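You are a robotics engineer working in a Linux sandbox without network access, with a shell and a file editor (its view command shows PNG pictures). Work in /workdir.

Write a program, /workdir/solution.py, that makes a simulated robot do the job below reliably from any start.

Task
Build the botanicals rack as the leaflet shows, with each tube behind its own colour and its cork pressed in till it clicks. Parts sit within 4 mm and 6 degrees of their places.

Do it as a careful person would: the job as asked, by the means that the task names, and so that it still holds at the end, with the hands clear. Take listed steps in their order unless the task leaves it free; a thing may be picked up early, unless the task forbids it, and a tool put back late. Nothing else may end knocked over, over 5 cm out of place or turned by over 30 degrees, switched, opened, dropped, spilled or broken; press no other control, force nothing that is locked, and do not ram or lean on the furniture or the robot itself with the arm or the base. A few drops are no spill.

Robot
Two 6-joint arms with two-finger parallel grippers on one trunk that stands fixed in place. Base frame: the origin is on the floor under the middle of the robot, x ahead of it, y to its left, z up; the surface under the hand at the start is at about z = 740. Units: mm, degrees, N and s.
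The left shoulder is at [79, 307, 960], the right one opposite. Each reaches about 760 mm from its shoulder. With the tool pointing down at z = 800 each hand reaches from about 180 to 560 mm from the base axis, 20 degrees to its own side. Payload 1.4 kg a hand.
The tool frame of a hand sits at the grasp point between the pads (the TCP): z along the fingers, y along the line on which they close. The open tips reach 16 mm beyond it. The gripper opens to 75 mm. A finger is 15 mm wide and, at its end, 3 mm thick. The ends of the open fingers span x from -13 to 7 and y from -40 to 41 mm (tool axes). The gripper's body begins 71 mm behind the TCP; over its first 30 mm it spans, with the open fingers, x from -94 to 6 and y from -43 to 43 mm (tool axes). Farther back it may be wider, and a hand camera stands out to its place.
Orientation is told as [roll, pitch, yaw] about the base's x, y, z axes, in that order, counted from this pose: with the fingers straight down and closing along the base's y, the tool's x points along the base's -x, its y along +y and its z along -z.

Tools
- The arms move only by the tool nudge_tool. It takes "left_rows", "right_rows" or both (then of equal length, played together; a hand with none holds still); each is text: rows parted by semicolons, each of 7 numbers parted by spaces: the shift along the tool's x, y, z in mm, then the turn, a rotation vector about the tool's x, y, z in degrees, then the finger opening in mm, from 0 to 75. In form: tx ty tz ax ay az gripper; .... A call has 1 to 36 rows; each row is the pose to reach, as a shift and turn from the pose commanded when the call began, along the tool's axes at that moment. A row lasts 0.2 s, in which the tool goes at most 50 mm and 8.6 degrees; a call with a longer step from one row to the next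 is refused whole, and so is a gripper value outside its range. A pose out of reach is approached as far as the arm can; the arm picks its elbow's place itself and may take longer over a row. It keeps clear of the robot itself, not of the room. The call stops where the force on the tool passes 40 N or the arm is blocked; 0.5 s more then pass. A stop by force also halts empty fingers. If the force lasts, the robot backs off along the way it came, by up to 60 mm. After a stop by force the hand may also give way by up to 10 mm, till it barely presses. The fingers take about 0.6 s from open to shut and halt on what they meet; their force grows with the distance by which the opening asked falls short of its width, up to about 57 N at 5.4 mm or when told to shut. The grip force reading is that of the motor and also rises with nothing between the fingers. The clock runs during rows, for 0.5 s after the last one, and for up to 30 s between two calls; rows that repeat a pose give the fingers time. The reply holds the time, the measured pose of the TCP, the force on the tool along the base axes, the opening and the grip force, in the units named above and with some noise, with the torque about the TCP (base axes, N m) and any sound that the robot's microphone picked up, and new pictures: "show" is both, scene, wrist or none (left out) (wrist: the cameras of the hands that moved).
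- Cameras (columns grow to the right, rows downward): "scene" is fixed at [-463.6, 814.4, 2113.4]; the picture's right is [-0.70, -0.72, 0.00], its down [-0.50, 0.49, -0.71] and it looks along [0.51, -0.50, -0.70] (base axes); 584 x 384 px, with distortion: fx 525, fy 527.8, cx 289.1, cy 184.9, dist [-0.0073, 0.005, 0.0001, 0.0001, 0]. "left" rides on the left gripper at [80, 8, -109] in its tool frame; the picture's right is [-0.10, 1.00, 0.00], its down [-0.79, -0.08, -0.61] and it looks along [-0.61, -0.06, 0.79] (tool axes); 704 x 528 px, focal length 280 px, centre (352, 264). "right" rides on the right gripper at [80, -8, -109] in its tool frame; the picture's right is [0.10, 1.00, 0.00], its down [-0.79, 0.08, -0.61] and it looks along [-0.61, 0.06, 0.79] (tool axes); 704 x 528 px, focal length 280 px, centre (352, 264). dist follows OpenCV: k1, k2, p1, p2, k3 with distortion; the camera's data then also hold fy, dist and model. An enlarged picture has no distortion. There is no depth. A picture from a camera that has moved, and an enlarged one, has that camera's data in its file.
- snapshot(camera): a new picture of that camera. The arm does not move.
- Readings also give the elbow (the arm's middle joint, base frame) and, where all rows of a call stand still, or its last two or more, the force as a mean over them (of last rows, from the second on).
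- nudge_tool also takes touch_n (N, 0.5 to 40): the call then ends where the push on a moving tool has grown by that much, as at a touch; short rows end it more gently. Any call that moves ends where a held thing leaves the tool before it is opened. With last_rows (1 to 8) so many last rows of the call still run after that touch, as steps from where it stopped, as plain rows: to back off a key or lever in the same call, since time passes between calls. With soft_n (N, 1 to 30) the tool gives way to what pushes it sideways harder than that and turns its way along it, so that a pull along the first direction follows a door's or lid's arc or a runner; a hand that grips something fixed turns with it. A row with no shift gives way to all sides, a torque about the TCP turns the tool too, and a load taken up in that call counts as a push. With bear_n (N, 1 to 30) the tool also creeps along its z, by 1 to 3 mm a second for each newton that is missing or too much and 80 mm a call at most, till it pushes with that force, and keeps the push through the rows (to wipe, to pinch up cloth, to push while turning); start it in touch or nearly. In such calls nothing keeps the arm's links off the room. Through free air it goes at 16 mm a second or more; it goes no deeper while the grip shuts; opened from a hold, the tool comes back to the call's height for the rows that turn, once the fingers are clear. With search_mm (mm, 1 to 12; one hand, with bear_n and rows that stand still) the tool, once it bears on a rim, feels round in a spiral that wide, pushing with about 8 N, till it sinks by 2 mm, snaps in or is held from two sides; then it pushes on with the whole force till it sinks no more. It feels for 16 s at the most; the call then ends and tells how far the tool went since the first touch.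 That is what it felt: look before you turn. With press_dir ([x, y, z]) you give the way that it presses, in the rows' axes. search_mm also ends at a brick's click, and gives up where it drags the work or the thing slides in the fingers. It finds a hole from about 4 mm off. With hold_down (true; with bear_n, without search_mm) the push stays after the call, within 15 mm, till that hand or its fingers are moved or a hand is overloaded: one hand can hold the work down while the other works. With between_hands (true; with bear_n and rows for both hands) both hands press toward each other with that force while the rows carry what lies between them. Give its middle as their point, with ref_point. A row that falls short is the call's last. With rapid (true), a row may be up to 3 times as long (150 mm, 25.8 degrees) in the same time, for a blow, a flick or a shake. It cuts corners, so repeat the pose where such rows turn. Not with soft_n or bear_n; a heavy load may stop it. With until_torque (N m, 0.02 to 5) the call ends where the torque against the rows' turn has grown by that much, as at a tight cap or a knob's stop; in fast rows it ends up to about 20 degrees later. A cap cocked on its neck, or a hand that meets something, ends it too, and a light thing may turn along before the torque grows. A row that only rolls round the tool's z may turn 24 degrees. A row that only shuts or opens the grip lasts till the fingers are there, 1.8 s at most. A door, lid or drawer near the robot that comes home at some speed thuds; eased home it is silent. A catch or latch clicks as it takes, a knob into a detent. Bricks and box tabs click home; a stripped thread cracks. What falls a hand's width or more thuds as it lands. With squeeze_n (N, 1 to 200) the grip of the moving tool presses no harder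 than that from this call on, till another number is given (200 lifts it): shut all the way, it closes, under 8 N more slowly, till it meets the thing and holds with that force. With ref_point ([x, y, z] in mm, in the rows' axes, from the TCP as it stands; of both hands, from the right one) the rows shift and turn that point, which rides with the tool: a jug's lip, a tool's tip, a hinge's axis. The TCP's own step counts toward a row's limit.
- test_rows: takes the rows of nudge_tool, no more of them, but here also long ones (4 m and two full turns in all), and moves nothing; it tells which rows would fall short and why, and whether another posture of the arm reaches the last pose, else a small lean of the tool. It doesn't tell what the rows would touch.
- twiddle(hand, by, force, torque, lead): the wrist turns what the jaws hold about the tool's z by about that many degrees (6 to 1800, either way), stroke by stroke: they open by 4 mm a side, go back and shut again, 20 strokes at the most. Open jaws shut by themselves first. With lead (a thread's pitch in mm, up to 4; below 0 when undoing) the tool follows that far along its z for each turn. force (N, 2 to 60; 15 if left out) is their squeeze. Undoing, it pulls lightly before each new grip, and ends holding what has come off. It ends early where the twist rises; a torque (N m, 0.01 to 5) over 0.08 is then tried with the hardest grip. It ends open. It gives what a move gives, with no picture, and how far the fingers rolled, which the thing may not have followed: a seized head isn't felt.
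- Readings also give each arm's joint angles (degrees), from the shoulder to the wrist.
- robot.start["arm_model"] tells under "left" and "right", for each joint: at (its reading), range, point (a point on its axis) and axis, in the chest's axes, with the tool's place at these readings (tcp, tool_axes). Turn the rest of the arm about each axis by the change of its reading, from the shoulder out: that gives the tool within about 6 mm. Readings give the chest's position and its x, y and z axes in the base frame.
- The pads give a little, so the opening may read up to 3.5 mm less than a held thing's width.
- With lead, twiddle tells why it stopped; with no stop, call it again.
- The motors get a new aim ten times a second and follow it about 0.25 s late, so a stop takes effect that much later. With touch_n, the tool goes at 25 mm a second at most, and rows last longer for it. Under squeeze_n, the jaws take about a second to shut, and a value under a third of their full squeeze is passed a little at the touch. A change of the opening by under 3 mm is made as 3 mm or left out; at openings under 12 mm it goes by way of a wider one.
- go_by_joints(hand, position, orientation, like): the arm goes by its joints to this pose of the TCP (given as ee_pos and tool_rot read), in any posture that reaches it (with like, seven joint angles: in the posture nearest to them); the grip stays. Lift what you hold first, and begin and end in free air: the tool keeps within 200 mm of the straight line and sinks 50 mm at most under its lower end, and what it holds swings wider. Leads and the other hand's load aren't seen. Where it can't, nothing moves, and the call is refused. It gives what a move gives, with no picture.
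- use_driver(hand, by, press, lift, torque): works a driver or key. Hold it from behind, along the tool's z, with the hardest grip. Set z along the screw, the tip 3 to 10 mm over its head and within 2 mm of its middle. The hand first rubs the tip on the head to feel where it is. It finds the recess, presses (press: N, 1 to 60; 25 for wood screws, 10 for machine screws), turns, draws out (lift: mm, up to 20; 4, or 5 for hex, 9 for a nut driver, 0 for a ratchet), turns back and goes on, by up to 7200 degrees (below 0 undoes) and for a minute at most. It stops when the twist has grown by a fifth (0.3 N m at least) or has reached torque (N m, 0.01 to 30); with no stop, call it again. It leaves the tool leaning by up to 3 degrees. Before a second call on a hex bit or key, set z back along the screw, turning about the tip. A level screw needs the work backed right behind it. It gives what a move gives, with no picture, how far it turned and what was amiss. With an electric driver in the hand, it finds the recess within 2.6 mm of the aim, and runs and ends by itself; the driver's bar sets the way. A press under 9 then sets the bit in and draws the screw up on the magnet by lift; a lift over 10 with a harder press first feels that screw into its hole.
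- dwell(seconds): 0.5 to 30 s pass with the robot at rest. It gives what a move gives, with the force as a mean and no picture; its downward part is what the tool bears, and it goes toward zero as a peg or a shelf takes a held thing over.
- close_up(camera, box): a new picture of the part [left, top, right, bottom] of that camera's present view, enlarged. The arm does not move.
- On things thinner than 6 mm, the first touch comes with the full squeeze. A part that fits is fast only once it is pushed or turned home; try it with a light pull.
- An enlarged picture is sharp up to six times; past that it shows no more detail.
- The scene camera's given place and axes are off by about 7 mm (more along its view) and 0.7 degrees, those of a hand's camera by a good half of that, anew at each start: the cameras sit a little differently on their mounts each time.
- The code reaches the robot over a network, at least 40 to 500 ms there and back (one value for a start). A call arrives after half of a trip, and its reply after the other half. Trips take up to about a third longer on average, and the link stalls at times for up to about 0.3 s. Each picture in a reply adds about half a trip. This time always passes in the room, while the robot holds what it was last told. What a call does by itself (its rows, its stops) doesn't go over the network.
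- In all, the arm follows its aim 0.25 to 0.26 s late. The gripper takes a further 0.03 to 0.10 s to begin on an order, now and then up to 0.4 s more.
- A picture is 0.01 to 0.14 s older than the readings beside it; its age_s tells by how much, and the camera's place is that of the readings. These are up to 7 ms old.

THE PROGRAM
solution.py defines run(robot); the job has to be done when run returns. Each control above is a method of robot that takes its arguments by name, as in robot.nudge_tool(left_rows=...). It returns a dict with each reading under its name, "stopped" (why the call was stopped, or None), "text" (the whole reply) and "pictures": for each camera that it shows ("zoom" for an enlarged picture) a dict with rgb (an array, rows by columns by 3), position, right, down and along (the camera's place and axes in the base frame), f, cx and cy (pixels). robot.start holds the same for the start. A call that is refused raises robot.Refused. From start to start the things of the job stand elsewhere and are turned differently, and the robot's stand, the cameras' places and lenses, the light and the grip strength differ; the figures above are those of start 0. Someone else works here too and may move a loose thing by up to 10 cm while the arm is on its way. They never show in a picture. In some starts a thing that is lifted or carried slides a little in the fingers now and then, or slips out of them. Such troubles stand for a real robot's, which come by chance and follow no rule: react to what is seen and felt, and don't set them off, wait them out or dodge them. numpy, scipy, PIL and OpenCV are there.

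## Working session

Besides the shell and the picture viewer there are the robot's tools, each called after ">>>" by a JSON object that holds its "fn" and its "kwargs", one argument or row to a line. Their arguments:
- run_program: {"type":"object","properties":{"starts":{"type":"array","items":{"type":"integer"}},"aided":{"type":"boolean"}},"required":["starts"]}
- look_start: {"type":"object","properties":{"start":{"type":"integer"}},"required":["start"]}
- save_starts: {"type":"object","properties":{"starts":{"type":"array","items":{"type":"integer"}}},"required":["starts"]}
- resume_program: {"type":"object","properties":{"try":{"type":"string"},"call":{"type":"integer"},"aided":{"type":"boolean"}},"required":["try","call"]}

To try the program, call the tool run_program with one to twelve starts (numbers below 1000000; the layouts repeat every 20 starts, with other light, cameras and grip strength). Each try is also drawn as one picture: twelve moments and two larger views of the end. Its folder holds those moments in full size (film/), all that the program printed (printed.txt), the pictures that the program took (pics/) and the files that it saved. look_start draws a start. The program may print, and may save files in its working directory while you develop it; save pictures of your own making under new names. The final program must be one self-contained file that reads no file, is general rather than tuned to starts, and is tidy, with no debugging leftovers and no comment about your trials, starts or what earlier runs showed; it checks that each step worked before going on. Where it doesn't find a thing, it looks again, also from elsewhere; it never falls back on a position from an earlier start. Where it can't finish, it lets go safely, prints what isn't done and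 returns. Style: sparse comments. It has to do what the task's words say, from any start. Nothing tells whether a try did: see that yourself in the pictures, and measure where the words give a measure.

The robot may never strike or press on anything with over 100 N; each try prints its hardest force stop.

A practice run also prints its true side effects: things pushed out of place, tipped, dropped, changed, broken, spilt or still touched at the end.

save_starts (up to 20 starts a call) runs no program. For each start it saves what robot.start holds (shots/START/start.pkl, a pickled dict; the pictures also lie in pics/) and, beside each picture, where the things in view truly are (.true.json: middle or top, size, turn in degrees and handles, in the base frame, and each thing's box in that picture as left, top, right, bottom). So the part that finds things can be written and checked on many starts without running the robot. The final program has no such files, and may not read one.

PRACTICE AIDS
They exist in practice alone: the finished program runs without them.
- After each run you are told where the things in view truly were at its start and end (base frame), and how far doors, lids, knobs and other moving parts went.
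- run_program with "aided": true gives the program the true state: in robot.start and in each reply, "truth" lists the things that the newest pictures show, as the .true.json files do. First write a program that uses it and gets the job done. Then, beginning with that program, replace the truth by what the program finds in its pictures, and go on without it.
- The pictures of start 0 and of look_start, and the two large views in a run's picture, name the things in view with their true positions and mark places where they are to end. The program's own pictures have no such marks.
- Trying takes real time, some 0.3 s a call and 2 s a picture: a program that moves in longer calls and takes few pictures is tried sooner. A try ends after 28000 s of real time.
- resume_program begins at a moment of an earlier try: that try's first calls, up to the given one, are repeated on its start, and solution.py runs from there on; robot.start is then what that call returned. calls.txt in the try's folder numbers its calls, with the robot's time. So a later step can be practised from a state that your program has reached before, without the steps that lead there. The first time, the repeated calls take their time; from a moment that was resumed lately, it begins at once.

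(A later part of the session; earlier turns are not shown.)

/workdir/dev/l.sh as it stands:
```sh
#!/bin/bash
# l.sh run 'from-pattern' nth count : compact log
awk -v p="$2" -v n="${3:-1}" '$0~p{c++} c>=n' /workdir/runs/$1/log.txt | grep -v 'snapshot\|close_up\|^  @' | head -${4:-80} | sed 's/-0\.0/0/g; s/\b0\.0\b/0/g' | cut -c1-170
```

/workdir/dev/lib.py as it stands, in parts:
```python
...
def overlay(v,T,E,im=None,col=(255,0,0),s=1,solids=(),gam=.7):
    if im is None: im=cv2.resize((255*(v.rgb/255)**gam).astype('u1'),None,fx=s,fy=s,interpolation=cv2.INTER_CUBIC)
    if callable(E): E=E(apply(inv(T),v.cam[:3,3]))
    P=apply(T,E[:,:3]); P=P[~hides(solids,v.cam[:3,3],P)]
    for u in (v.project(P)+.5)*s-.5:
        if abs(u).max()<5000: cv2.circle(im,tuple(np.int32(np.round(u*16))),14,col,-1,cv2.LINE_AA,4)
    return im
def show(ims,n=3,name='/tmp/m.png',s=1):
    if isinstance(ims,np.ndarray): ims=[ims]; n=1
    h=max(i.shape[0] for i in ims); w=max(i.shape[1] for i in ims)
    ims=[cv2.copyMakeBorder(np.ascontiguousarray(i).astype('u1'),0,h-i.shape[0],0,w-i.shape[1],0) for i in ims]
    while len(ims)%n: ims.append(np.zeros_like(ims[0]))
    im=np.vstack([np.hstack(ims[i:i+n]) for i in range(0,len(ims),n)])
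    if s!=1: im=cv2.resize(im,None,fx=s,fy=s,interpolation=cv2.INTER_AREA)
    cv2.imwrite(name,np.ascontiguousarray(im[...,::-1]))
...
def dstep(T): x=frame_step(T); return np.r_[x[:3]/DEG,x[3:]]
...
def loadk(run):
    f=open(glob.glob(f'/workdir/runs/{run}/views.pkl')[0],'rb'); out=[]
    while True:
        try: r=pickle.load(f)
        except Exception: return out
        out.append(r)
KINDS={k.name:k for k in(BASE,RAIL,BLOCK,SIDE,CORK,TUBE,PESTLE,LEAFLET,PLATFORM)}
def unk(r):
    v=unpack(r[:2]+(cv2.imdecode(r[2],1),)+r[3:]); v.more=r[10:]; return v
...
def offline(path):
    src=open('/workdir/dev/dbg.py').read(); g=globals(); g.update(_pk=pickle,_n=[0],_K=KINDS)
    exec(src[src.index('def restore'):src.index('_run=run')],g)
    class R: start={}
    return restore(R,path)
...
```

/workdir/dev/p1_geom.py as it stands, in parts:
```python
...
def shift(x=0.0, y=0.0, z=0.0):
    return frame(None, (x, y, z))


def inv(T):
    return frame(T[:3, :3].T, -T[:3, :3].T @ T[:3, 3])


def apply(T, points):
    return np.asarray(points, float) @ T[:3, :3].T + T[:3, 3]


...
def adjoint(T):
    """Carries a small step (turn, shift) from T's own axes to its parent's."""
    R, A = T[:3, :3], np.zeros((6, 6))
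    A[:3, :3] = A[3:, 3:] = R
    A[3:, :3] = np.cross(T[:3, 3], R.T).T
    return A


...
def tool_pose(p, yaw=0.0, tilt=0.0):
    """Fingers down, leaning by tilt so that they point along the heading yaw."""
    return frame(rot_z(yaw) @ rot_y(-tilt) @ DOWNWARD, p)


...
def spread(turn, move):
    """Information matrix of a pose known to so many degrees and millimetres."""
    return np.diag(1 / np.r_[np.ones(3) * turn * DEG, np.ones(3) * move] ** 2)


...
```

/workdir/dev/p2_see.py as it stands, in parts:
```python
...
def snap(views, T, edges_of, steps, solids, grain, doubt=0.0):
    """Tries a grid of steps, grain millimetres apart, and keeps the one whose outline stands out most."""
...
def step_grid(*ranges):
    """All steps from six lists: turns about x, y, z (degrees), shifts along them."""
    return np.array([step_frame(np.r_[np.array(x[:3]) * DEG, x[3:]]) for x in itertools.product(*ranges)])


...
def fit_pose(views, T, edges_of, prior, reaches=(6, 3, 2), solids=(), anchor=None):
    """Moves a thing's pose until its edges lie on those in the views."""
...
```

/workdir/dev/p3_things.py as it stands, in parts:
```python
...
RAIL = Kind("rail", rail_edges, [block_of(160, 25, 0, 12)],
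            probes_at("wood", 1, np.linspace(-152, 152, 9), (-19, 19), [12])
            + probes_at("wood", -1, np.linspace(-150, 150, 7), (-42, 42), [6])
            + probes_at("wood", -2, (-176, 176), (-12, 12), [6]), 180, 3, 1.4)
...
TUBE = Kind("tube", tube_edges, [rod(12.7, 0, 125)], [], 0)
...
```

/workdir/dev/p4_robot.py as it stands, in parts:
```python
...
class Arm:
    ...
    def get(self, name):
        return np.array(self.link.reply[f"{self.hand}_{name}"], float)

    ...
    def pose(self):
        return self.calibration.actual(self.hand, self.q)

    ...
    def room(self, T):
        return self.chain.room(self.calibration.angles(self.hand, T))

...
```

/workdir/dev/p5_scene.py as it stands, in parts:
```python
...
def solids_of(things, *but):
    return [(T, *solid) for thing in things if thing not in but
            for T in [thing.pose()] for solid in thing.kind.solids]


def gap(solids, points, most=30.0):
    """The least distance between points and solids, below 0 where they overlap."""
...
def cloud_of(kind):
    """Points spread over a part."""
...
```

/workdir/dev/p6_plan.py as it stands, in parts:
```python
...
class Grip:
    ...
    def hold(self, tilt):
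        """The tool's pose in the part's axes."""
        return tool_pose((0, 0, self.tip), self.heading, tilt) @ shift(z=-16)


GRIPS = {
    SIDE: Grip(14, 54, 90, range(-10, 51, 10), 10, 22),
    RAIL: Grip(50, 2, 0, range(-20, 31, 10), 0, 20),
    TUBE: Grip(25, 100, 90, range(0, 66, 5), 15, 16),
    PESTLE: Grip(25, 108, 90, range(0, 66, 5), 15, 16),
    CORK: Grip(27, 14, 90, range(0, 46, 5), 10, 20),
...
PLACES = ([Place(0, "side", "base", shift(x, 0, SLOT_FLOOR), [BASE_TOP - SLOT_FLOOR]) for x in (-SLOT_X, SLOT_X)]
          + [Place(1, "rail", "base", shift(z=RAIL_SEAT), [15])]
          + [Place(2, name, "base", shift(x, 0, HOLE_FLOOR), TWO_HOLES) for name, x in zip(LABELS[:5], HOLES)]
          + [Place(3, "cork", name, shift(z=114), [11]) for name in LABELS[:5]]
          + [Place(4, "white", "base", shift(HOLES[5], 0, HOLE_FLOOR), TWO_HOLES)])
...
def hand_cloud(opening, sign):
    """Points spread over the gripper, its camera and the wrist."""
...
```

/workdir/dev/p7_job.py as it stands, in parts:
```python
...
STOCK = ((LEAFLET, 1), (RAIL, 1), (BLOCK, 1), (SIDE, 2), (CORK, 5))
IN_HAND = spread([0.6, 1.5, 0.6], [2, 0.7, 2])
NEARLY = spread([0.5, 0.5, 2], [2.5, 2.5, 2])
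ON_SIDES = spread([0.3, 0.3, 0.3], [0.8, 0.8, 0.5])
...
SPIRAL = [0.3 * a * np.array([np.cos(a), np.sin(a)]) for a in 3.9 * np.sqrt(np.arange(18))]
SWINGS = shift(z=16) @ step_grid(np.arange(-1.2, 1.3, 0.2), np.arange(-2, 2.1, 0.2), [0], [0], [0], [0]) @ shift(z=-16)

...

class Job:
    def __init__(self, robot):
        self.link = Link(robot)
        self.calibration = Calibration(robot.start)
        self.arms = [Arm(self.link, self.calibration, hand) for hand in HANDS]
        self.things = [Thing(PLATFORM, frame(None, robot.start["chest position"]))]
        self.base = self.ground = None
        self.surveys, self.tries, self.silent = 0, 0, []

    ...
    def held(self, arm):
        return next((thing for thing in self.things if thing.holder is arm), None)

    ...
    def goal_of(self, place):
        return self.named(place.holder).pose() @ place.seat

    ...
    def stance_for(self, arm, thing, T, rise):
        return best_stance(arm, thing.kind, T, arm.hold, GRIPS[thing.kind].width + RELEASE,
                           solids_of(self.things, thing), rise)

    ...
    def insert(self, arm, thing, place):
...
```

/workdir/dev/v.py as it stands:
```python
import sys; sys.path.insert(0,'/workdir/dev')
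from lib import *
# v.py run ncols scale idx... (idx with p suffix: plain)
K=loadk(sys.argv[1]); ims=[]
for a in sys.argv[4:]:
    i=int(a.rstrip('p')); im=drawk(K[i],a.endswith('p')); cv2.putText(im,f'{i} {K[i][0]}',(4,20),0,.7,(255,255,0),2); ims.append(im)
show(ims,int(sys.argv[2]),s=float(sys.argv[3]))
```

View /tmp/m.png

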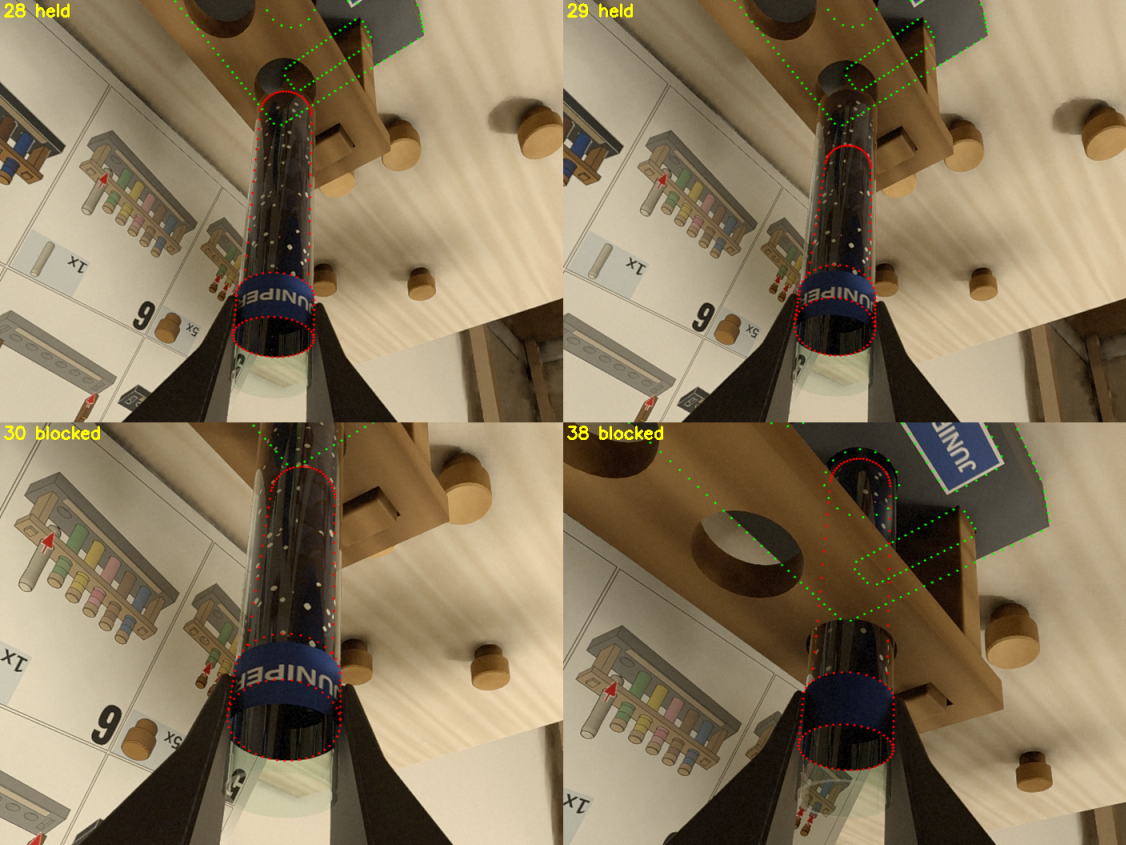

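```bash
cd /workdir; dev/l.sh 024_start1 'PLAN blue' 2 400 | grep 'creep\|feel\|at 9\|PLAN\|CAUGHT\|held' | sed 's/ *creep/c/; s/ *feel/F/' | cut -c1-70 | head -130 | paste - - | column -t -s$'\t'
```

```text
bash: column: command not found
```

```bash
cd /workdir; dev/l.sh 024_start0 'PLAN blue' 1 600 | grep -v '^ #\|settle\|TRUE\|feel\|check' | cut -c1-100 | head -75; python3 dev/v.py 024_start0 3 0.7 26 27 28 33 35 36
```

```text
PLAN blue right 45 17.48
travel right [533.0 -375.0 931.0] [533.0 -375.0 911.0]
  stand block 1.00 15 [0 0 1.2 0.2 -1.5 0.1]
  stand blue 0.79 77 [0 0 0 -0.1 -0.8 1.6]
  colour [0.1 -1.0 -1.0 -1.0 -1.0 -0.5]
  close blue 0.82 96 [-0.1 0.1 0 -0.5 0.4 0.6]
grasp miss [-0.1 0.2 0.5] 23.70
travel right [533.0 -375.0 1029.0] [486.0 73.0 986.0]
  rack 0.93 58 [0 0 0 -0.8 -0.7 -0.6]
  rack 0.94 118 [0 0.1 0 0.3 -0.3 0.2]
  mounted rail 0.94 118 [0 0 0 0 0 0]
  held 0.61 103 [0.5 -12.4 -0.2 4.6 0.2 2.6]
  at 36 [12.5 -1.0 -0.5 3.1 22.9 125.9]
  rack 0.32 136 [0.1 -0.1 0.1 -0.1 -0.9 1.5]
TROUBLE the rack is not where it was
CK 209 True
travel right [280.0 -430.0 1010.0]
  base 0.65 1368 [0 0 0.1 0.6 0.7 -0.6]
CK 223 False
travel left [280.0 430.0 1010.0]
TROUBLE no clear way for the hand
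CK 224 True
  base 0.79 1568 [0.3 0.1 -0.1 -0.1 -0.6 0.6]
CK 236 False
travel left [280.0 430.0 1010.0]
travel right [394.0 -356.0 891.0]
  held 0.63 103 [0.4 -3.3 -0.1 -1.2 0.3 3.6]
OPEN blue [0.5 -1.0] [-0.5 -1.4 -0.5]
  stand blue 0.84 106 [0 -0.6 0 -1.0 -11.2 0.5]
  colour [0.3 -1.0 -1.0 -1.0 -1.0 -0.7]
CK 253 False
PLAN blue right 45 17.20
travel right [390.0 -350.0 907.0]
  stand blue 0.90 104 [0.2 0.1 0 1.4 -0.7 -0.2]
  colour [1.0 -1.0 -1.0 -1.0 -1.0 -1.0]
  close blue 0.94 272 [0.1 0.5 0 -2.7 0.5 0.2]
grasp miss [-0.5 0.9 0.2] 24.20
travel right [437.0 -138.0 1020.0] [488.0 72.0 987.0]
  rack 0.92 61 [0.2 0 0 -1.3 -1.0 -0.7]
  rack 0.94 124 [0.2 0 0 0.4 0.2 0.4]
  mounted rail 0.94 124 [0 0 0 0 0 0]
  held 0.66 111 [-0.9 -4.1 -0.1 2.4 0.4 11.5]
  at 36 [3.9 0.7 0.4 1.9 14.3 114.6]
  rack 0.86 7 [0 0 0 0.2 0.5 0.2]
  rack 0.99 80 [0 0.2 0 -0.5 0.6 -1.1]
  mounted rail 0.88 144 [0.1 0 0 0.2 0 0.1]
  held 0.63 224 [-0.7 -4.0 -0.1 2.6 0.5 11.0]
  at 20 [-0.3 -0.5 -0.2 -0.3 -1.0 110.3]
  rack 0.82 71 [0 0.1 0 -0.1 0.5 -0.2]
  rack 0.79 166 [0.1 0 0.1 0 0.2 0.1]
  mounted rail 0.81 146 [0 0 0 0.1 0 0]
  held 0.73 336 [0.3 -3.0 -0.1 3.2 0.4 9.4]
  at 9 [-1.5 -0.7 -0.7 0.2 -3.6 98.4]
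   creep [0.2 -3.6 98.4] [1.3 0.6 3.0] -0.56 [-1.5 -0.7 -0.7]
   creep [1.7 -2.3 98.1] [-0.6 2.0 0.3] 0.21 [-1.4 -0.6 -0.8]
   creep [1.5 0.2 98.1] [-1.0 1.8 -2.6] 0.83 [-1.1 -0.6 -0.8]
   creep [1.6 1.0 95.5] [-1.4 1.1 -2.9] 0.82 [-1.0 -0.6 -0.8]
   creep [0.9 1.0 92.5] [-1.0 0.4 -2.9] 0.78 [-1.0 -0.6 -0.9]
   creep [0.9 0.7 88.8] [-1.6 0.2 -2.2] 0.57 [-0.9 -0.6 -0.9]
   creep [0.3 3.3 88.6] [-1.8 -1.7 -4.7] 0.86 [-0.3 -0.5 -0.8]
   creep [0.4 4.6 89.3] [-2.4 -3.9 -8.0] 1.32 [0.4 -0.5 -0.9]
   creep [-0.5 4.3 89.5] [-1.5 -4.8 -10.9] 1.86 [0.9 -0.5 -0.8]
   creep [-0.4 4.5 88.8] [-1.3 -5.8 -13.1] 2.28 [1.1 -0.5 -0.9]
TROUBLE the blue does not go in
CK 385 True
travel right [477.0 69.0 989.0] [280.0 -430.0 1010.0]
  base 0.80 1297 [0.3 -0.3 -0.1 1.6 -0.2 1.3]
CK 400 False
travel left [280.0 430.0 1010.0]
travel right [486.0 69.0 996.0]
  rack 0.91 66 [0.1 -0.1 0.1 -1.8 -1.2 -0.8]
  rack 0.89 132 [0.2 0.1 0.1 0.1 0.4 0]
  mounted rail 0.89 132 [0 0 0 0.1 0 0]
  held 0.82 111 [0.1 -0.3 -0.1 4.8 0.1 5.3]
  at 36 [-3.2 0.1 -0.8 7.6 -10.0 124.2]
```

View /tmp/m.png

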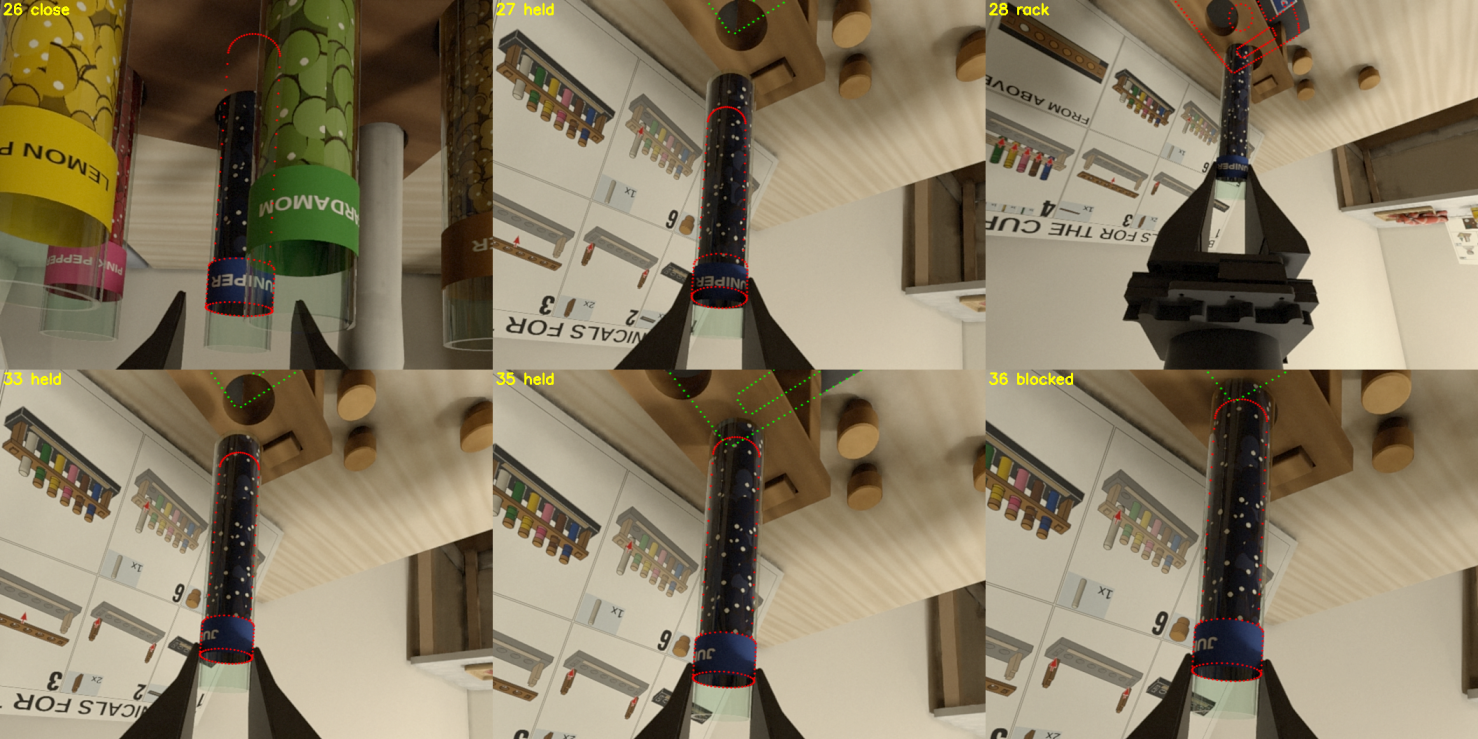

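```bash
cd /workdir; dev/l.sh 024_start0 'PLAN blue' 1 22 | grep  '^ #\|TRUE\|grasp'| cut -c1-150; echo; dev/l.sh 024_start0 'PLAN blue' 2 30 | grep  '^ #\|TRUE\|grasp'| cut -c1-150; echo;  dev/l.sh 024_start1 'PLAN blue' 2 500 | grep 'creep\|feel\|at 9\|PLAN\|CAUGHT\|held' | sed 's/ *creep/c/; s/ *feel/F/' | cut -c1-66 | head -110 | paste - - -
```

```text
 #188 r 19 [290.6 -120.7 -144.9 47.1 -18.9 75.7 41.0]  -> [529.8 -376.5 918.5] F [-0.3 0.6 -0.1] w 41.40  
 #189 r 6 [15.4 1.5 17.1 0 0.4 -0.6 41.0]  -> [531.4 -376.7 898.5] F [-0.8 0.2 -0.1] w 41.40  
 #191 r 6 [9.3 1.5 13.4 0 0.1 -0.1 41.0]  -> [533.2 -376.2 884.5] F [0.8 0 0.4] w 41.40  
 #192 r 6 [1.8 0.1 1.2 0 0 0 41.0]  -> [533.6 -376.0 883.4] F [0.7 0.7 1.0] w 41.40  
 #193 r 6 [1.5 -0.1 0.4 0 0 0 41.0]  -> [532.4 -376.6 880.8] F [-0.2 0.3 0.5] w 41.40  
 #194 r 6 [17.8 0.1 21.6 0 0 0 41.0] {'touch_n': 15} -> [532.4 -376.8 853.0] F [1.2 -0.7 -0.2] w 41.40  
 #197 r 6 [4.4 -0.9 3.9 0 0.1 0 41.0]  -> [531.9 -377.0 847.5] F [-0.3 0.4 1.3] w 41.40  
 #198 r 6 [1.4 -0.5 0.6 0 0 0 41.0]  -> [531.2 -377.1 845.5] F [-0.2 -0.6 0.6] w 41.40  
 #199 r 3 [0 0 0 0 0 0 0]  -> [531.2 -377.2 845.4] F [0 -0.2 0.9] w 23.70  
grasp miss [-0.1 0.2 0.5] 23.70
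   TRUE juniper tube [534.0 -380.0 838.0] -111.00 [775.0, 901.0]

 #254 r 20 [3.3 4.5 6.6 70.2 0.8 71.4 41.0]  -> [384.1 -354.5 898.4] F [-1.2 -0.4 0] w 40.60  
 #256 r 6 [11.0 0.2 13.0 0.5 0.3 0.1 41.0]  -> [385.1 -353.8 884.1] F [-1.2 0.4 0.7] w 40.60  
 #257 r 6 [1.4 -0.5 1.4 0 0 0 41.0]  -> [384.8 -354.7 882.7] F [0 -0.1 0.3] w 40.60  
 #258 r 7 [20.5 2.3 22.4 -0.3 0.3 -0.2 41.0] {'touch_n': 15} -> [384.0 -354.8 853.0] F [0.6 0.2 0.1] w 40.60  
 #261 r 6 [6.1 1.5 2.4 -0.1 -0.6 0.2 41.0]  -> [383.0 -352.0 845.6] F [0.4 -0.5 0.8] w 40.60  
 #262 r 6 [0.8 -0.5 0.1 0 0 0 41.0]  -> [383.5 -352.3 845.3] F [1.0 0.5 0.2] w 40.60  
 #263 r 6 [0.9 -0.7 -0.3 0 0 0 41.0]  -> [381.2 -351.8 843.9] F [0.2 -0.1 -0.4] w 40.60  
 #264 r 6 [-0.7 0.4 -0.4 0 0 0 41.0]  -> [380.8 -351.7 843.8] F [-0.1 -0.2 -0.3] w 40.60  
 #265 r 6 [-0.9 0.6 -0.4 0 0 0 41.0]  -> [380.9 -352.0 844.1] F [0 -0.4 -0.4] w 40.60  
 #266 r 6 [-0.7 0.5 -0.2 0 0 0 41.0]  -> [381.3 -351.8 843.7] F [-0.6 -0.5 -0.3] w 40.60  
 #267 r 6 [-0.8 0.3 -0.6 0 0 0 41.0]  -> [382.8 -351.8 845.0] F [-0.7 0.2 -0.8] w 40.60  
 #268 r 3 [0 0 0 0 0 0 0]  -> [383.0 -351.8 845.1] F [1.0 0.3 -0.2] w 24.20  
grasp miss [-0.5 0.9 0.2] 24.20
   TRUE juniper tube [384.0 -361.0 831.0] -61.00 [768.0, 894.0]
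 #269 r 9 [-26.7 -3.6 -29.5 0 0 0 0]  -> [380.5 -351.6 881.5] F [0.2 0.2 -1.5] w 24.00  

PLAN blue right 25 21.29	  held 0.87 95 [0.7 0.3 0 -2.6 0.4 -3.1]	  held 0.86 190 [0.6 0.3 -0.1 -2.5 0.4 -3.2]
  held 0.87 285 [0.5 0.3 -0.2 -2.5 0.4 -3.2]	  at 9 [-0.4 0.1 0 0 -1.7 97.1]	c [0 -1.7 97.1] [-0.2 1.0 1.9] -0.37 [-0.4 0.1 0]
c [0 -0.1 96.3] [-0.1 1.1 -0.3] 0.23 [-0.1 0.1 0.1]	c [0.1 0.9 93.7] [0.3 0.4 -0.7] 0.28 [0 0.1 0]	c [0.1 0.1 89.1] [0.4 0.1 0.9] -0.16 [-0.2 0.1 -0.1]
c [-0.5 0.2 85.6] [1.0 0.1 1.4] -0.34 [-0.1 0.1 -0.1]	c [-0.4 -0.5 82.7] [0.7 0.5 1.4] -0.29 [-0.2 0.1 -0.1]	c [-0.5 0.4 81.2] [1.0 0.1 -0.2] 0.14 [-0.1 0.1 -0.1]
c [-0.3 -0.2 72.4] [0.9 0.3 0.7] -0.11 [-0.1 0.1 -0.1]	c [-0.4 0.2 66.0] [1.3 0.2 -0.9] 0.36 [0 0.1 0]	c [-0.3 0.4 59.3] [1.1 0 -2.2] 0.74 [0 0.1 -0.1]
c [-0.3 0.9 51.8] [1.7 -0.4 -2.7] 0.82 [0.2 0.1 -0.1]	c [-0.2 1.0 45.3] [1.6 -1.0 -4.2] 1.26 [0.3 0.1 -0.1]	c [0.3 0.5 36.9] [1.5 -1.1 -3.8] 1.11 [0.4 0 -0.1]
c [0.3 -0.2 28.7] [1.8 -0.7 -3.6] 1.09 [0.4 0 0]	c [0.4 0.2 23.4] [1.3 -0.7 -6.3] 1.98 [0.6 0 -0.1]	c [0.4 0.2 18.8] [1.6 -1.0 -4.7] 1.44 [0.5 0 -0.1]
c [0.4 -0.1 16.9] [1.2 -0.7 -5.8] 1.83 [0.6 0 0]	c [0.4 1.0 14.3] [0.8 -1.7 -6.3] 1.94 [0.6 0 -0.1]	c [0.3 0.1 13.4] [0.4 -1.7 -8.3] 2.74 [0.5 0 0]
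F [-0.8 -0.8] 1.50 [-2.1 -2.0 7.8]	CAUGHT blue [-2.1 -2.0]	c [-0.5 -1.4 8.1] [-0.8 -3.8 -4.8] 1.04 [0.1 0.1 0]
c [-1.0 -1.2 7.0] [-1.4 -3.5 -6.7] 1.72 [0.2 0.1 0]	c [-1.0 -1.3 3.5] [-1.9 -3.6 -6.3] 1.63 [0.1 0 0]	c [-1.1 -1.1 1.3] [-2.6 -3.7 -7.1] 1.93 [0.1 0 0]
c [-1.2 -1.1 1.1] [-3.3 -3.5 -9.9] 3.01 [0.1 0 0.1]	PLAN brown right 20 23.15	  held 0.71 100 [-1.0 1.3 0 0 0 0.1]
  held 0.77 198 [0.2 1.9 -0.1 0 0.3 -0.3]	  held 0.92 297 [0.2 0.7 -0.1 0.2 0.3 0]	  at 9 [0.9 -0.2 0.2 -1.2 1.8 96.9]
c [-1.2 1.8 96.9] [1.2 0.2 1.7] -0.43 [0.9 -0.2 0.2]	c [0.3 0.8 94.7] [0.7 0.2 0.9] -0.19 [1.1 -0.3 0.1]	c [1.1 0.3 90.8] [-0.2 -0.1 1.8] -0.50 [1.0 -0.3 0.1]
c [0.8 -0.5 88.3] [-0.7 0.7 1.4] -0.34 [1.1 -0.3 0.1]	c [0.8 -0.4 86.2] [-0.4 0.8 0.5] 03 [1.1 -0.3 0.1]	c [0.9 -0.2 83.2] [-0.8 0.8 0.5] 03 [1.1 -0.3 0]
c [1.0 -0.1 80.1] [-0.8 0.6 0.6] 07 [1.1 -0.3 0]	c [0.7 -0.3 71.7] [-1.0 0.9 1.0] -0.19 [1.1 -0.3 0]	c [0.6 0.2 65.3] [-1.5 1.0 -0.6] 0.32 [1.3 -0.3 0]
c [0.1 0.4 58.0] [-1.2 0.8 -1.3] 0.54 [1.4 -0.3 0]	c [0.1 1.1 52.0] [-1.1 0.2 -3.3] 1.17 [1.5 -0.3 0]	c [0.2 0.1 43.4] [-1.0 0.3 -2.7] 0.98 [1.5 -0.4 -0.1]
c [0 0.5 37.9] [-0.9 0.3 -5.2] 1.86 [1.7 -0.4 -0.1]	c [0 0.8 30.2] [-0.9 -0.2 -5.5] 1.93 [1.8 -0.4 -0.1]	c [0.5 1.2 22.9] [-1.1 -1.0 -6.3] 2.17 [1.9 -0.5 -0.1]
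c [0.3 1.7 18.6] [-1.2 -1.8 -4.9] 1.46 [2.2 -0.4 0]	c [0.1 1.7 16.6] [-1.3 -2.7 -5.9] 1.77 [2.3 -0.4 0]	c [0.5 2.2 14.6] [-1.4 -3.7 -6.9] 2.02 [2.5 -0.5 -0.2]
c [0.1 2.3 14.4] [-1.3 -3.6 -9.7] 3.16 [2.5 -0.5 -0.1]	F [0 0] 1.50 [1.1 -3.5 11.3]	CAUGHT brown [1.1 -3.5]
c [1.5 -1.1 11.1] [-1.2 -5.0 -3.7] 0.68 [1.8 -0.8 0.4]	c [1.5 -1.3 9.5] [-1.1 -3.4 -5.1] 1.35 [1.8 -0.8 0.3]	c [1.9 -1.0 8.2] [-1.2 -3.7 -6.8] 1.97 [1.9 -0.9 0.3]
c [1.9 -0.5 6.2] [-1.6 -3.8 -7.8] 2.33 [2.0 -0.9 0.3]	PLAN pink right 20 23.02	  held 0.82 98 [0.4 0.1 -0.1 -0.5 0.4 -0.1]
  held 0.82 197 [0.3 0.1 -0.1 -0.4 0.4 -0.3]	  held 0.82 296 [0.3 0 -0.1 -0.4 0.4 -0.3]	  at 9 [-0.2 0 0 -0.3 -1.5 96.6]
c [-0.3 -1.5 96.6] [1.2 0.6 1.4] -0.38 [-0.2 0 0]	c [0.5 -0.2 94.9] [1.5 0.7 0] 0.08 [0 -0.1 -0.1]	c [0.5 -0.3 91.4] [1.2 0.9 0.5] -0.10 [0 -0.1 -0.1]
c [0.5 0.4 89.6] [0.7 0.6 -0.7] 0.31 [0.1 -0.1 0]	c [0.1 -0.8 85.5] [1.2 1.0 0.4] 02 [-0.1 -0.1 -0.1]	c [0.6 0.1 84.2] [1.1 1.0 -1.3] 0.56 [0.1 -0.1 -0.1]
c [0.2 -0.4 79.6] [0.9 1.2 0.3] 0.01 [0 -0.1 -0.2]	c [0.6 0.8 74.0] [0.4 0.9 -2.1] 0.82 [0.3 -0.1 -0.2]	c [1.0 1.0 67.2] [0.1 0.3 -3.3] 1.22 [0.4 -0.2 -0.3]
c [0.3 0.8 59.3] [0.3 -0.1 -3.4] 1.23 [0.5 -0.2 -0.2]	c [-0.4 -0.8 51.5] [0.8 0.7 -3.5] 1.40 [0.3 -0.1 -0.3]	c [-0.3 -0.8 42.3] [0.7 1.1 -2.4] 1.02 [0.2 -0.1 -0.2]
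c [0.5 1.2 35.9] [0.1 0.1 -4.0] 1.54 [0.4 -0.2 -0.2]	c [0.3 0 27.2] [0.7 0.2 -3.3] 1.28 [0.4 -0.2 -0.3]	c [-0.6 0.8 19.4] [1.5 -0.6 -3.5] 1.34 [0.4 -0.2 -0.2]
c [-0.9 -0.3 16.4] [0.8 0.3 -3.5] 1.41 [0.4 -0.2 -0.2]	c [-0.2 0.7 14.4] [0.6 -0.4 -4.5] 1.80 [0.4 -0.2 -0.2]	c [-0.2 0 11.0] [1.0 -0.5 -4.1] 1.69 [0.3 -0.2 -0.2]
c [-0.3 -0.2 7.6] [1.4 -0.4 -3.7] 1.53 [0.3 -0.2 -0.1]	c [-0.3 0.1 5.8] [1.3 -0.3 -4.9] 2.03 [0.4 -0.2 -0.2]	c [-0.1 -0.1 1.3] [1.4 -0.4 -3.4] 1.40 [0.3 -0.2 -0.2]
c [0.1 0.2 1.0] [1.3 -0.5 -6.2] 2.63 [0.4 -0.2 -0.2]	PLAN yellow right 15 23.62	  held 0.79 96 [0.5 0.6 0 -2.1 0.3 1.8]
  held 0.78 193 [0.5 0.6 -0.1 -2.0 0.4 1.7]	  held 0.90 290 [0.5 0.4 -0.1 -1.5 0.5 1.1]	  at 9 [0.1 0 0 0.6 -0.4 97.5]
c [0.6 -0.4 97.5] [-0.7 0.4 1.5] -0.53 [0.1 0 0]	c [0.5 -0.4 95.1] [-1.4 0.5 0.9] -0.25 [0.1 0 0.1]	c [0 1.5 94.1] [-1.3 -0.5 -1.1] 0.49 [0.4 0 0]
c [0.9 -0.7 90.1] [-1.8 0.3 -0.1] 0.15 [0.2 -0.1 -0.1]	c [-0.4 0 88.0] [-1.1 0.4 -1.0] 0.48 [0.3 0 -0.1]	c [-0.8 0.6 85.8] [-0.6 0.2 -1.8] 0.74 [0.4 0.1 0]
c [-0.6 -0.6 81.1] [-0.9 0.5 -0.1] 0.07 [0.3 0.1 0.1]	c [-0.6 0.1 75.9] [-0.1 0.5 -2.9] 1.22 [0.4 0.1 -0.1]	c [-0.8 0.5 68.9] [0 0.4 -3.9] 1.59 [0.6 0.2 0]
c [-0.6 0.5 61.3] [0.1 0.1 -4.3] 1.74 [0.7 0.2 0.1]	c [-0.5 0.2 52.2] [0.3 0 -3.2] 1.26 [0.7 0.2 0.1]	c [-0.4 0.6 44.3] [0.9 -0.2 -3.3] 1.27 [0.8 0.2 0.1]
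c [-0.4 1.2 37.0] [1.0 -1.1 -3.9] 1.53 [0.9 0.2 0.1]	c [-0.4 1.1 30.3] [1.4 -1.3 -5.3] 2.06 [1.1 0.3 0.1]	c [-0.2 1.1 21.5] [1.3 -2.2 -4.5] 1.67 [1.1 0.3 0.1]
c [-0.4 1.4 18.9] [1.7 -2.8 -4.9] 1.75 [1.3 0.4 0.2]	c [0 1.6 16.5] [1.6 -3.2 -5.5] 1.95 [1.5 0.4 0.1]	
```

```bash
cd /workdir; for d in runs/009_* runs/006_*; do echo $d $(stat -c %y $d/* | sort | sed -n '1p;$p' | cut -c12-19); done; nproc; cat > /tmp/t63.py <<'E'
import sys; sys.path.insert(0,'/workdir/dev')
from lib import *
for ckf in ('024_start0/ck223','024_start1/ck338'):
    job=offline(f'/workdir/runs/{ckf}.pkl')
    arm=job.arms[1]; th=job.held(arm); pl=[p for p in PLACES if p.name=='blue'][0]
    print(dstep(th.local@arm.hold), arm.pose()[:3,3], arm.room(arm.pose()), job.tries)
    S=job.stance_for(arm,th,job.goal_of(pl),pl.entries[0]+40)[1]
    G=S@shift(z=pl.entries[0]+36)@inv(th.local)
    cloud=np.vstack([hand_cloud(24,-1),apply(th.local,cloud_of(TUBE))]); sol=solids_of(job.things,th)
    for T in (arm.pose(),G):
        print(T[:3,3],[round(arm.room(shift(z=z)@T)) for z in range(0,200,40)],[round(gap(sol,apply(shift(z=z)@T,cloud))) for z in range(0,200,40)])
E
python3 /tmp/t63.py
```

```text
runs/009_start20 00:00:00 14:54:15
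runs/009_start21 00:00:00 14:54:51
runs/009_start22 00:00:00 14:54:35
runs/009_start23 00:00:00 14:54:53
runs/009_start24 00:00:00 14:54:21
runs/009_start25 00:00:00 14:54:19
runs/009_start26 00:00:00 14:54:39
runs/009_start27 00:00:00 14:54:19
runs/009_start28 00:00:00 14:54:37
runs/009_start29 00:00:00 14:54:34
runs/006_start0 00:00:00 14:22:27
runs/006_start18 00:00:00 14:22:35
runs/006_start2 00:00:00 14:22:50
runs/006_start3 00:00:00 14:22:32
runs/006_start6 00:00:00 14:22:24
runs/006_start7 00:00:00 14:22:41
2
[  0.53 -12.43  -0.18   4.59   0.19   2.6 ] [ 279.49 -433.04 1009.47] 12.487438933623721 1
[ 279.49 -433.04 1009.47] [12, 3, -7, -19, -42] [30, 30, 30, 30, 30]
[490.76  72.85 990.71] [-16, -16, -16, -16, -16] [30, 30, 30, 30, 30]
[ -0.99 -14.67   0.1    3.76   0.07   2.98] [ 278.01 -428.42 1008.07] 17.907935215011406 1
[ 278.01 -428.42 1008.07] [18, 9, -1, -12, -29] [30, 30, 30, 30, 30]
[401.9   54.87 992.68] [-17, -17, -17, -17, -19] [30, 30, 30, 30, 30]
```

```bash
cd /workdir; python3 - <<'E'
p='dev/p7_job.py'; s=open(p).read()
old=s[s.index("IN_HAND ="):s.index("NEARLY =")]
s=s.replace(old,"IN_HAND = spread([0.6, 1.2, 0.6], [1.5, 0.7, 3])\n")
old=s[s.index("SWINGS ="):s.index("class Job")]
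s=s.replace(old,'''

def slips(roll, pitch, across, down):
    """Ways in which a part may have moved between the pads, and how unlikely each is."""
    ranges = roll, pitch, [0], across, [0], down
    sizes = np.array(list(itertools.product(*ranges))) / [1, 1.5, 1, 1.5, 1, 4]
    return step_grid(*ranges), np.log1p(sizes ** 2) @ [1, 2.5, 0, 2.5, 0, 1]


SLIDES = slips([0], [0], np.arange(-6, 6.1, 1), np.arange(-5, 19))
SWINGS = slips(np.arange(-1.2, 1.3, 0.3), np.arange(-12, 12.1, 0.3), [0], [0])
TIPPINGS = slips([0], np.arange(-12, 12.1, 1.5), np.arange(-6, 6.1, 1.5), np.arange(-4.5, 19, 1.5))


def fit_held(views, kind, hold):
    """A held part's pose in the tool's axes; hold is the tool's pose in the part's when it was taken."""
    views = [copy.copy(view) for view in views]
    for view in views:
        view.cam = view.mount
    pinch = tool_pose((0, 0, GRIPS[kind].tip + 4), GRIPS[kind].heading)
    prior = adjoint(inv(pinch)).T @ IN_HAND @ adjoint(inv(pinch))
    stages = {TUBE: [(band_edges, SLIDES, 1), (tube_edges, SWINGS, 0.7)],
              RAIL: [(rail_edges, SLIDES, 1), (rail_edges, SWINGS, 0.7)]}
    T = inv(hold)
    for edges, (steps, doubt), grain in stages.get(kind, [(kind.edges, TIPPINGS, 1.5)]):
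        T = snap(views, T, edges, pinch @ steps @ inv(pinch), (), grain, doubt * len(views))
    return fit_pose(views, T, kind.edges, prior, (3, 2, 2, 2))


''')
open(p,'w').write(s)
E
cat > /tmp/t64.py <<'E'
import sys; sys.path.insert(0,'/workdir/dev')
from lib import *
kind=sys.argv[1]; ims=[]
for run in sys.argv[2:]:
    K=loadk(run); last=None; grp=[]
    for i,r in enumerate(K):
        if r[0]!='held' or r[10]!=kind or len(r)<14: continue
        v=unk(r); hold=v.more[3]
        if last is None or abs(hold-last).max()>1e-6: grp=[]; print()
        last=hold; grp.append(v); k=KINDS[kind]
        f=fit_held([v],k,hold); g=fit_held(grp[-3:],k,hold)
        pinch=tool_pose((0,0,GRIPS[k].tip+4),GRIPS[k].heading)
        d=lambda f:dstep(inv(pinch)@hold@f.T@pinch)[[0,1,3,5]].round(1)
        print(run[:3],i,'%.2f'%f.good,d(f),'%.2f'%g.good,d(g),end=' | ')
        if len(grp)==1: ims.append(cv2.putText(overlay(v,v.cam@inv(v.mount)@f.T,k.edges),str(i),(5,25),0,1,(255,255,0),2))
if ims: show(ims[:15],5,s=.45)
E
python3 /tmp/t64.py tube 024_start0 024_start1 | tr -s ' '
```

```text
024 27 0.79 [ 0.3 1.3 0.3 -0. ] 0.79 [ 0.3 1.3 0.3 -0. ] | 024 29 0.70 [0.2 0.2 0.3 6.1] 0.67 [ 0.2 -0.8 0.2 5.9] | 
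024 33 0.82 [ 0. -0.3 -0.6 7.2] 0.82 [ 0. -0.3 -0.6 7.2] | 024 34 0.82 [ 0.1 -0.1 -0.7 7.2] 0.81 [ 0.1 -0. -0.9 7.2] | 024 35 0.81 [ 0.1 -0.1 -0.6 7.1] 0.83 [ 0.1 -0. -0.9 7.2] | 024 37 0.81 [ 0.1 -0.2 -0.7 7.1] 0.83 [ 0.1 0. -0.9 7.2] | 024 38 0.84 [ 0.1 -0.1 -0.7 7.1] 0.83 [ 0.1 -0. -0.9 7.2] | 024 39 0.87 [ 0.1 -0.1 -0.6 7.1] 0.84 [ 0.1 -0. -0.9 7.2] | 024 41 0.84 [ 0. -0.5 -0.4 7. ] 0.86 [ 0.1 -0.1 -0.7 7.1] | 
024 27 0.92 [ 0.4 0.3 0.2 -0.1] 0.92 [ 0.4 0.3 0.2 -0.1] | 024 28 0.90 [ 0.3 0.2 0.4 -0.1] 0.90 [ 0.4 0.2 0.3 -0.1] | 024 29 0.92 [ 0.2 0.2 0.4 -0.2] 0.90 [ 0.4 0.2 0.4 -0.1] | 024 31 0.96 [ 0.1 0.1 1. -0.4] 0.92 [ 0.3 0.1 0.6 -0.3] | 
024 35 0.86 [ 0.5 0.1 -0.5 -4.1] 0.86 [ 0.5 0.1 -0.5 -4.1] | 024 36 0.81 [ 0.4 0.1 -0.4 -4.1] 0.87 [ 0.5 0.2 -0.6 -4.1] | 024 37 0.86 [ 0.4 0.2 -0.5 -4.1] 0.86 [ 0.4 0.2 -0.6 -4. ] | 
024 43 0.87 [0.2 0.8 0.1 0.3] 0.87 [0.2 0.8 0.1 0.3] | 024 44 0.91 [0.2 0.7 0.3 0.1] 0.91 [0.2 0.8 0.2 0.2] | 024 45 0.81 [-0.1 -0.1 -0.6 0.8] 0.92 [0.2 0.7 0.3 0.2] | 
024 51 0.82 [ 0.3 0.1 -0.4 -0.3] 0.82 [ 0.3 0.1 -0.4 -0.3] | 024 52 0.83 [ 0.2 0.1 -0.4 -0.3] 0.82 [ 0.3 0.1 -0.3 -0.3] | 024 53 0.80 [ 0.2 -0. -0.4 -0.3] 0.82 [ 0.3 0. -0.3 -0.4] | 
024 58 0.85 [ 0.5 -0.1 -0.6 -0.1] 0.85 [ 0.5 -0.1 -0.6 -0.1] | 024 59 0.86 [ 0.5 0. -0.8 0.1] 0.85 [ 0.5 0. -0.8 0.1] | 024 60 0.88 [ 0.5 0. -0.7 -0. ] 0.87 [ 0.5 0. -0.7 -0. ] | 
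024 66 0.94 [ 0.7 0.3 -0.6 0.4] 0.94 [ 0.7 0.3 -0.6 0.4] | 024 67 0.93 [ 0.6 0.3 -0.5 0.4] 0.93 [ 0.7 0.3 -0.6 0.4] | 024 68 0.94 [ 0.6 0.3 -0.5 0.3] 0.93 [ 0.6 0.3 -0.6 0.4] | 
```

View /tmp/m.png

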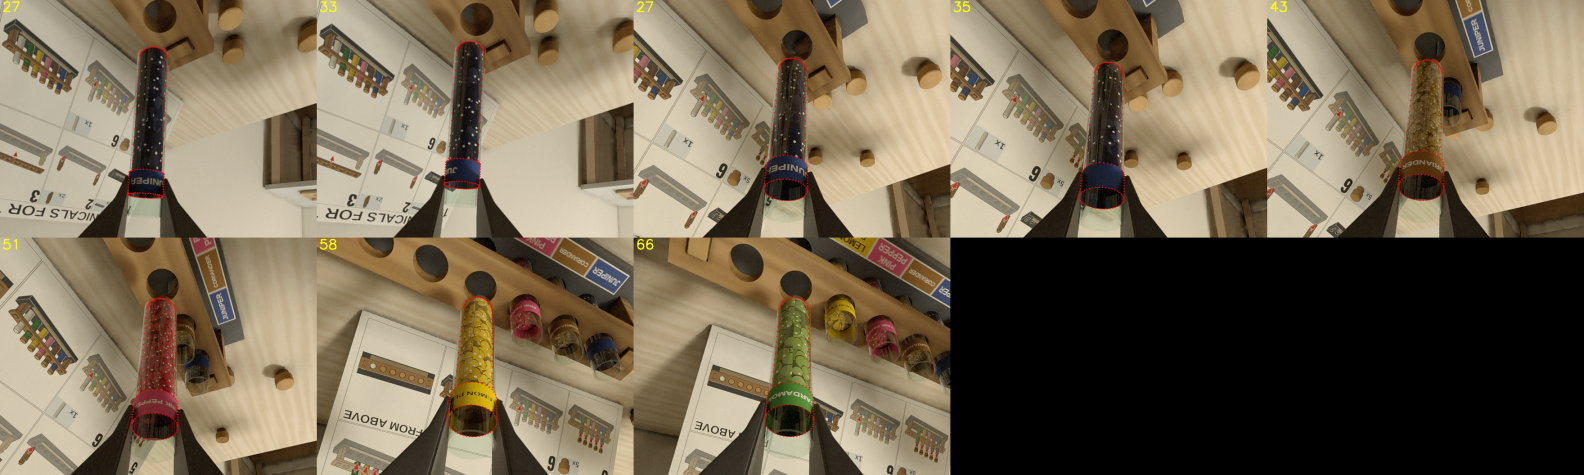

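```bash
cd /workdir; for k in cork pestle rail; do python3 /tmp/t64.py $k 024_start0 024_start1 | tr -s ' '; done; python3 /tmp/t64.py side 023_start1 024_start0 024_start1 | tr -s ' ' | cut -c1-200
```

```text
024 72 0.50 [ 0. 0.1 -1.6 0.4] 0.50 [ 0. 0.1 -1.6 0.4] | 024 73 0.69 [ 0. 2.1 -0.8 -0.3] 0.76 [ 0. 2.2 -0.9 -0.2] | 024 74 0.44 [-0. -0. -0.3 -0.2] 0.76 [ 0.1 2.2 -1.1 -0.1] | 
024 78 0.62 [ 0. 0.5 -0.6 0.7] 0.62 [ 0. 0.5 -0.6 0.7] | 024 79 0.72 [ 0.1 0.6 -0.8 0.8] 0.91 [-0.1 1.5 -1. 0.9] | 024 80 0.88 [-0. 1.2 -1.1 0.9] 0.89 [-0.1 1.6 -1.1 0.9] | 
024 84 0.88 [-0. 0.5 -1.4 0.6] 0.88 [-0. 0.5 -1.4 0.6] | 024 85 0.85 [ 0. 1.4 -1.1 0.3] 0.92 [-0.1 0.8 -1.6 0.7] | 024 86 0.62 [ 0.1 1.1 -0.6 -0.3] 0.93 [ 0. 1.1 -1.6 0.7] | 
024 90 0.78 [-0. 0.3 -0.8 0.5] 0.78 [-0. 0.3 -0.8 0.5] | 024 91 0.78 [ 0. 0.4 -1. 0.8] 0.88 [ 0. 0.5 -1.3 1.1] | 024 92 0.62 [ 0. 0.3 -0.9 1. ] 0.83 [ 0.1 0.6 -1.6 1.5] | 
024 96 0.81 [ 0. 0.1 -0.7 0. ] 0.81 [ 0. 0.1 -0.7 0. ] | 024 97 0.91 [-0. 0. -0.8 0.1] 0.84 [-0. 0.1 -0.8 0.1] | 024 98 0.81 [-0. 0.1 -0.8 0.1] 0.82 [-0. 0.1 -0.9 0.2] | 
024 103 0.68 [-0.1 -0.6 -0.1 0.7] 0.68 [-0.1 -0.6 -0.1 0.7] | 024 104 0.69 [-0.1 -0.6 0. 0.6] 0.71 [-0.1 -0.7 0.2 0.5] | 024 105 0.64 [-0.1 -0.6 -0.1 0.6] 0.70 [-0.1 -0.7 0.2 0.5] | 
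024 20 0.85 [ 0.1 0.9 -0.4 0.3] 0.85 [ 0.1 0.9 -0.4 0.3] | 024 21 0.85 [ 0.1 1. -0.3 0.1] 0.84 [ 0.2 1. -0.4 0.3] | 024 22 0.84 [ 0.1 1.1 -0.2 0.1] 0.84 [ 0.2 1. -0.3 0.2] | 
024 20 0.97 [ 0.6 -0.1 0.3 -0. ] 0.97 [ 0.6 -0.1 0.3 -0. ] | 024 21 0.95 [ 0.3 -0.1 0.4 -0.1] 0.95 [ 0.1 -0.1 0.3 -0.1] | 024 22 0.92 [ 0. 0. 0.4 -0.2] 0.93 [ 0.3 -0.1 0.4 -0.1] | 
023 2 0.72 [ 0.2 0.1 -0.3 0.8] 0.72 [ 0.2 0.1 -0.3 0.8] | 023 3 0.74 [ 0.2 0.2 -0.4 0.8] 0.75 [ 0.2 0.1 -0.4 0.8] | 023 4 0.72 [ 0.2 -0.1 -0.1 0.6] 0.82 [ 0.4 -0.5 1.2 -1.6] | 
023 8 0.63 [-0.1 -0.3 -0.9 1.5] 0.63 [-0.1 -0.3 -0.9 1.5] | 023 9 0.66 [ 0. -0.4 -1. 1.5] 0.75 [ 0.1 0.4 -1.9 2. ] | 023 10 0.69 [ 0. -0.4 -0.9 1.5] 0.94 [ 0.2 1.5 -3.3 2.8] | 023 12 0.74 [-0.3 -0.4 -
023 20 0.90 [ 0.3 1.5 -0.3 0.2] 0.90 [ 0.3 1.5 -0.3 0.2] | 023 21 0.90 [ 0.4 1.4 -0.1 0.1] 0.90 [ 0.4 1.5 -0.1 0.1] | 023 22 0.80 [ 0.1 1.7 -0.4 0.3] 0.90 [ 0.4 1.5 -0.2 0.1] | 
023 26 0.80 [ 0.4 -0.2 0.8 -1.6] 0.80 [ 0.4 -0.2 0.8 -1.6] | 023 27 0.79 [ 0.4 -0.7 0.8 -0.2] 0.80 [ 0.4 -0.3 0.8 -1.8] | 023 28 0.77 [ 0.4 -0.1 0.5 -1.1] 0.80 [ 0.4 -0.3 0.9 -1.8] | 023 30 0.81 [ 0.4
024 2 0.72 [-0.2 -0.1 0.6 4.3] 0.72 [-0.2 -0.1 0.6 4.3] | 024 3 0.76 [-0.2 1.7 0.6 1. ] 0.68 [-0.2 -0.3 1. 3.8] | 024 4 0.78 [-0.2 1.5 0.7 1.1] 0.78 [-0.4 1.5 1. 0.4] | 
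024 9 0.97 [-0.2 -0.5 0.5 -0.2] 0.97 [-0.2 -0.5 0.5 -0.2] | 
024 13 0.65 [-0.2 -3.4 -0.4 3.6] 0.65 [-0.2 -3.4 -0.4 3.6] | 024 14 0.70 [ 0. -3.5 -0.1 3.2] 0.75 [-0.1 -4.1 1.2 1.7] | 024 15 0.68 [ 0. -3.6 0.1 3.1] 0.87 [-0.1 -4.6 2. 0.7] | 
024 2 0.86 [ 0.1 -0.1 -0.2 0.1] 0.86 [ 0.1 -0.1 -0.2 0.1] | 024 3 0.82 [ 0.2 -0.2 -0.1 0.1] 0.84 [ 0.2 -0.2 -0.1 0.1] | 024 4 0.76 [ 0.1 -0.1 -0.2 0.2] 0.82 [ 0.2 -0.2 -0.1 0.1] | 
024 9 0.98 [ 0.1 -1.5 1.7 -1.1] 0.98 [ 0.1 -1.5 1.7 -1.1] | 
024 13 0.92 [-0. -0.1 1.9 -2.1] 0.92 [-0. -0.1 1.9 -2.1] | 024 14 0.98 [ 0. -0. 1.8 -2.1] 0.98 [ 0.1 -0.1 1.9 -2.1] | 024 15 0.88 [ 0.1 0.3 1.2 -1.8] 0.97 [ 0.2 -0.1 1.9 -2.1] | 
```

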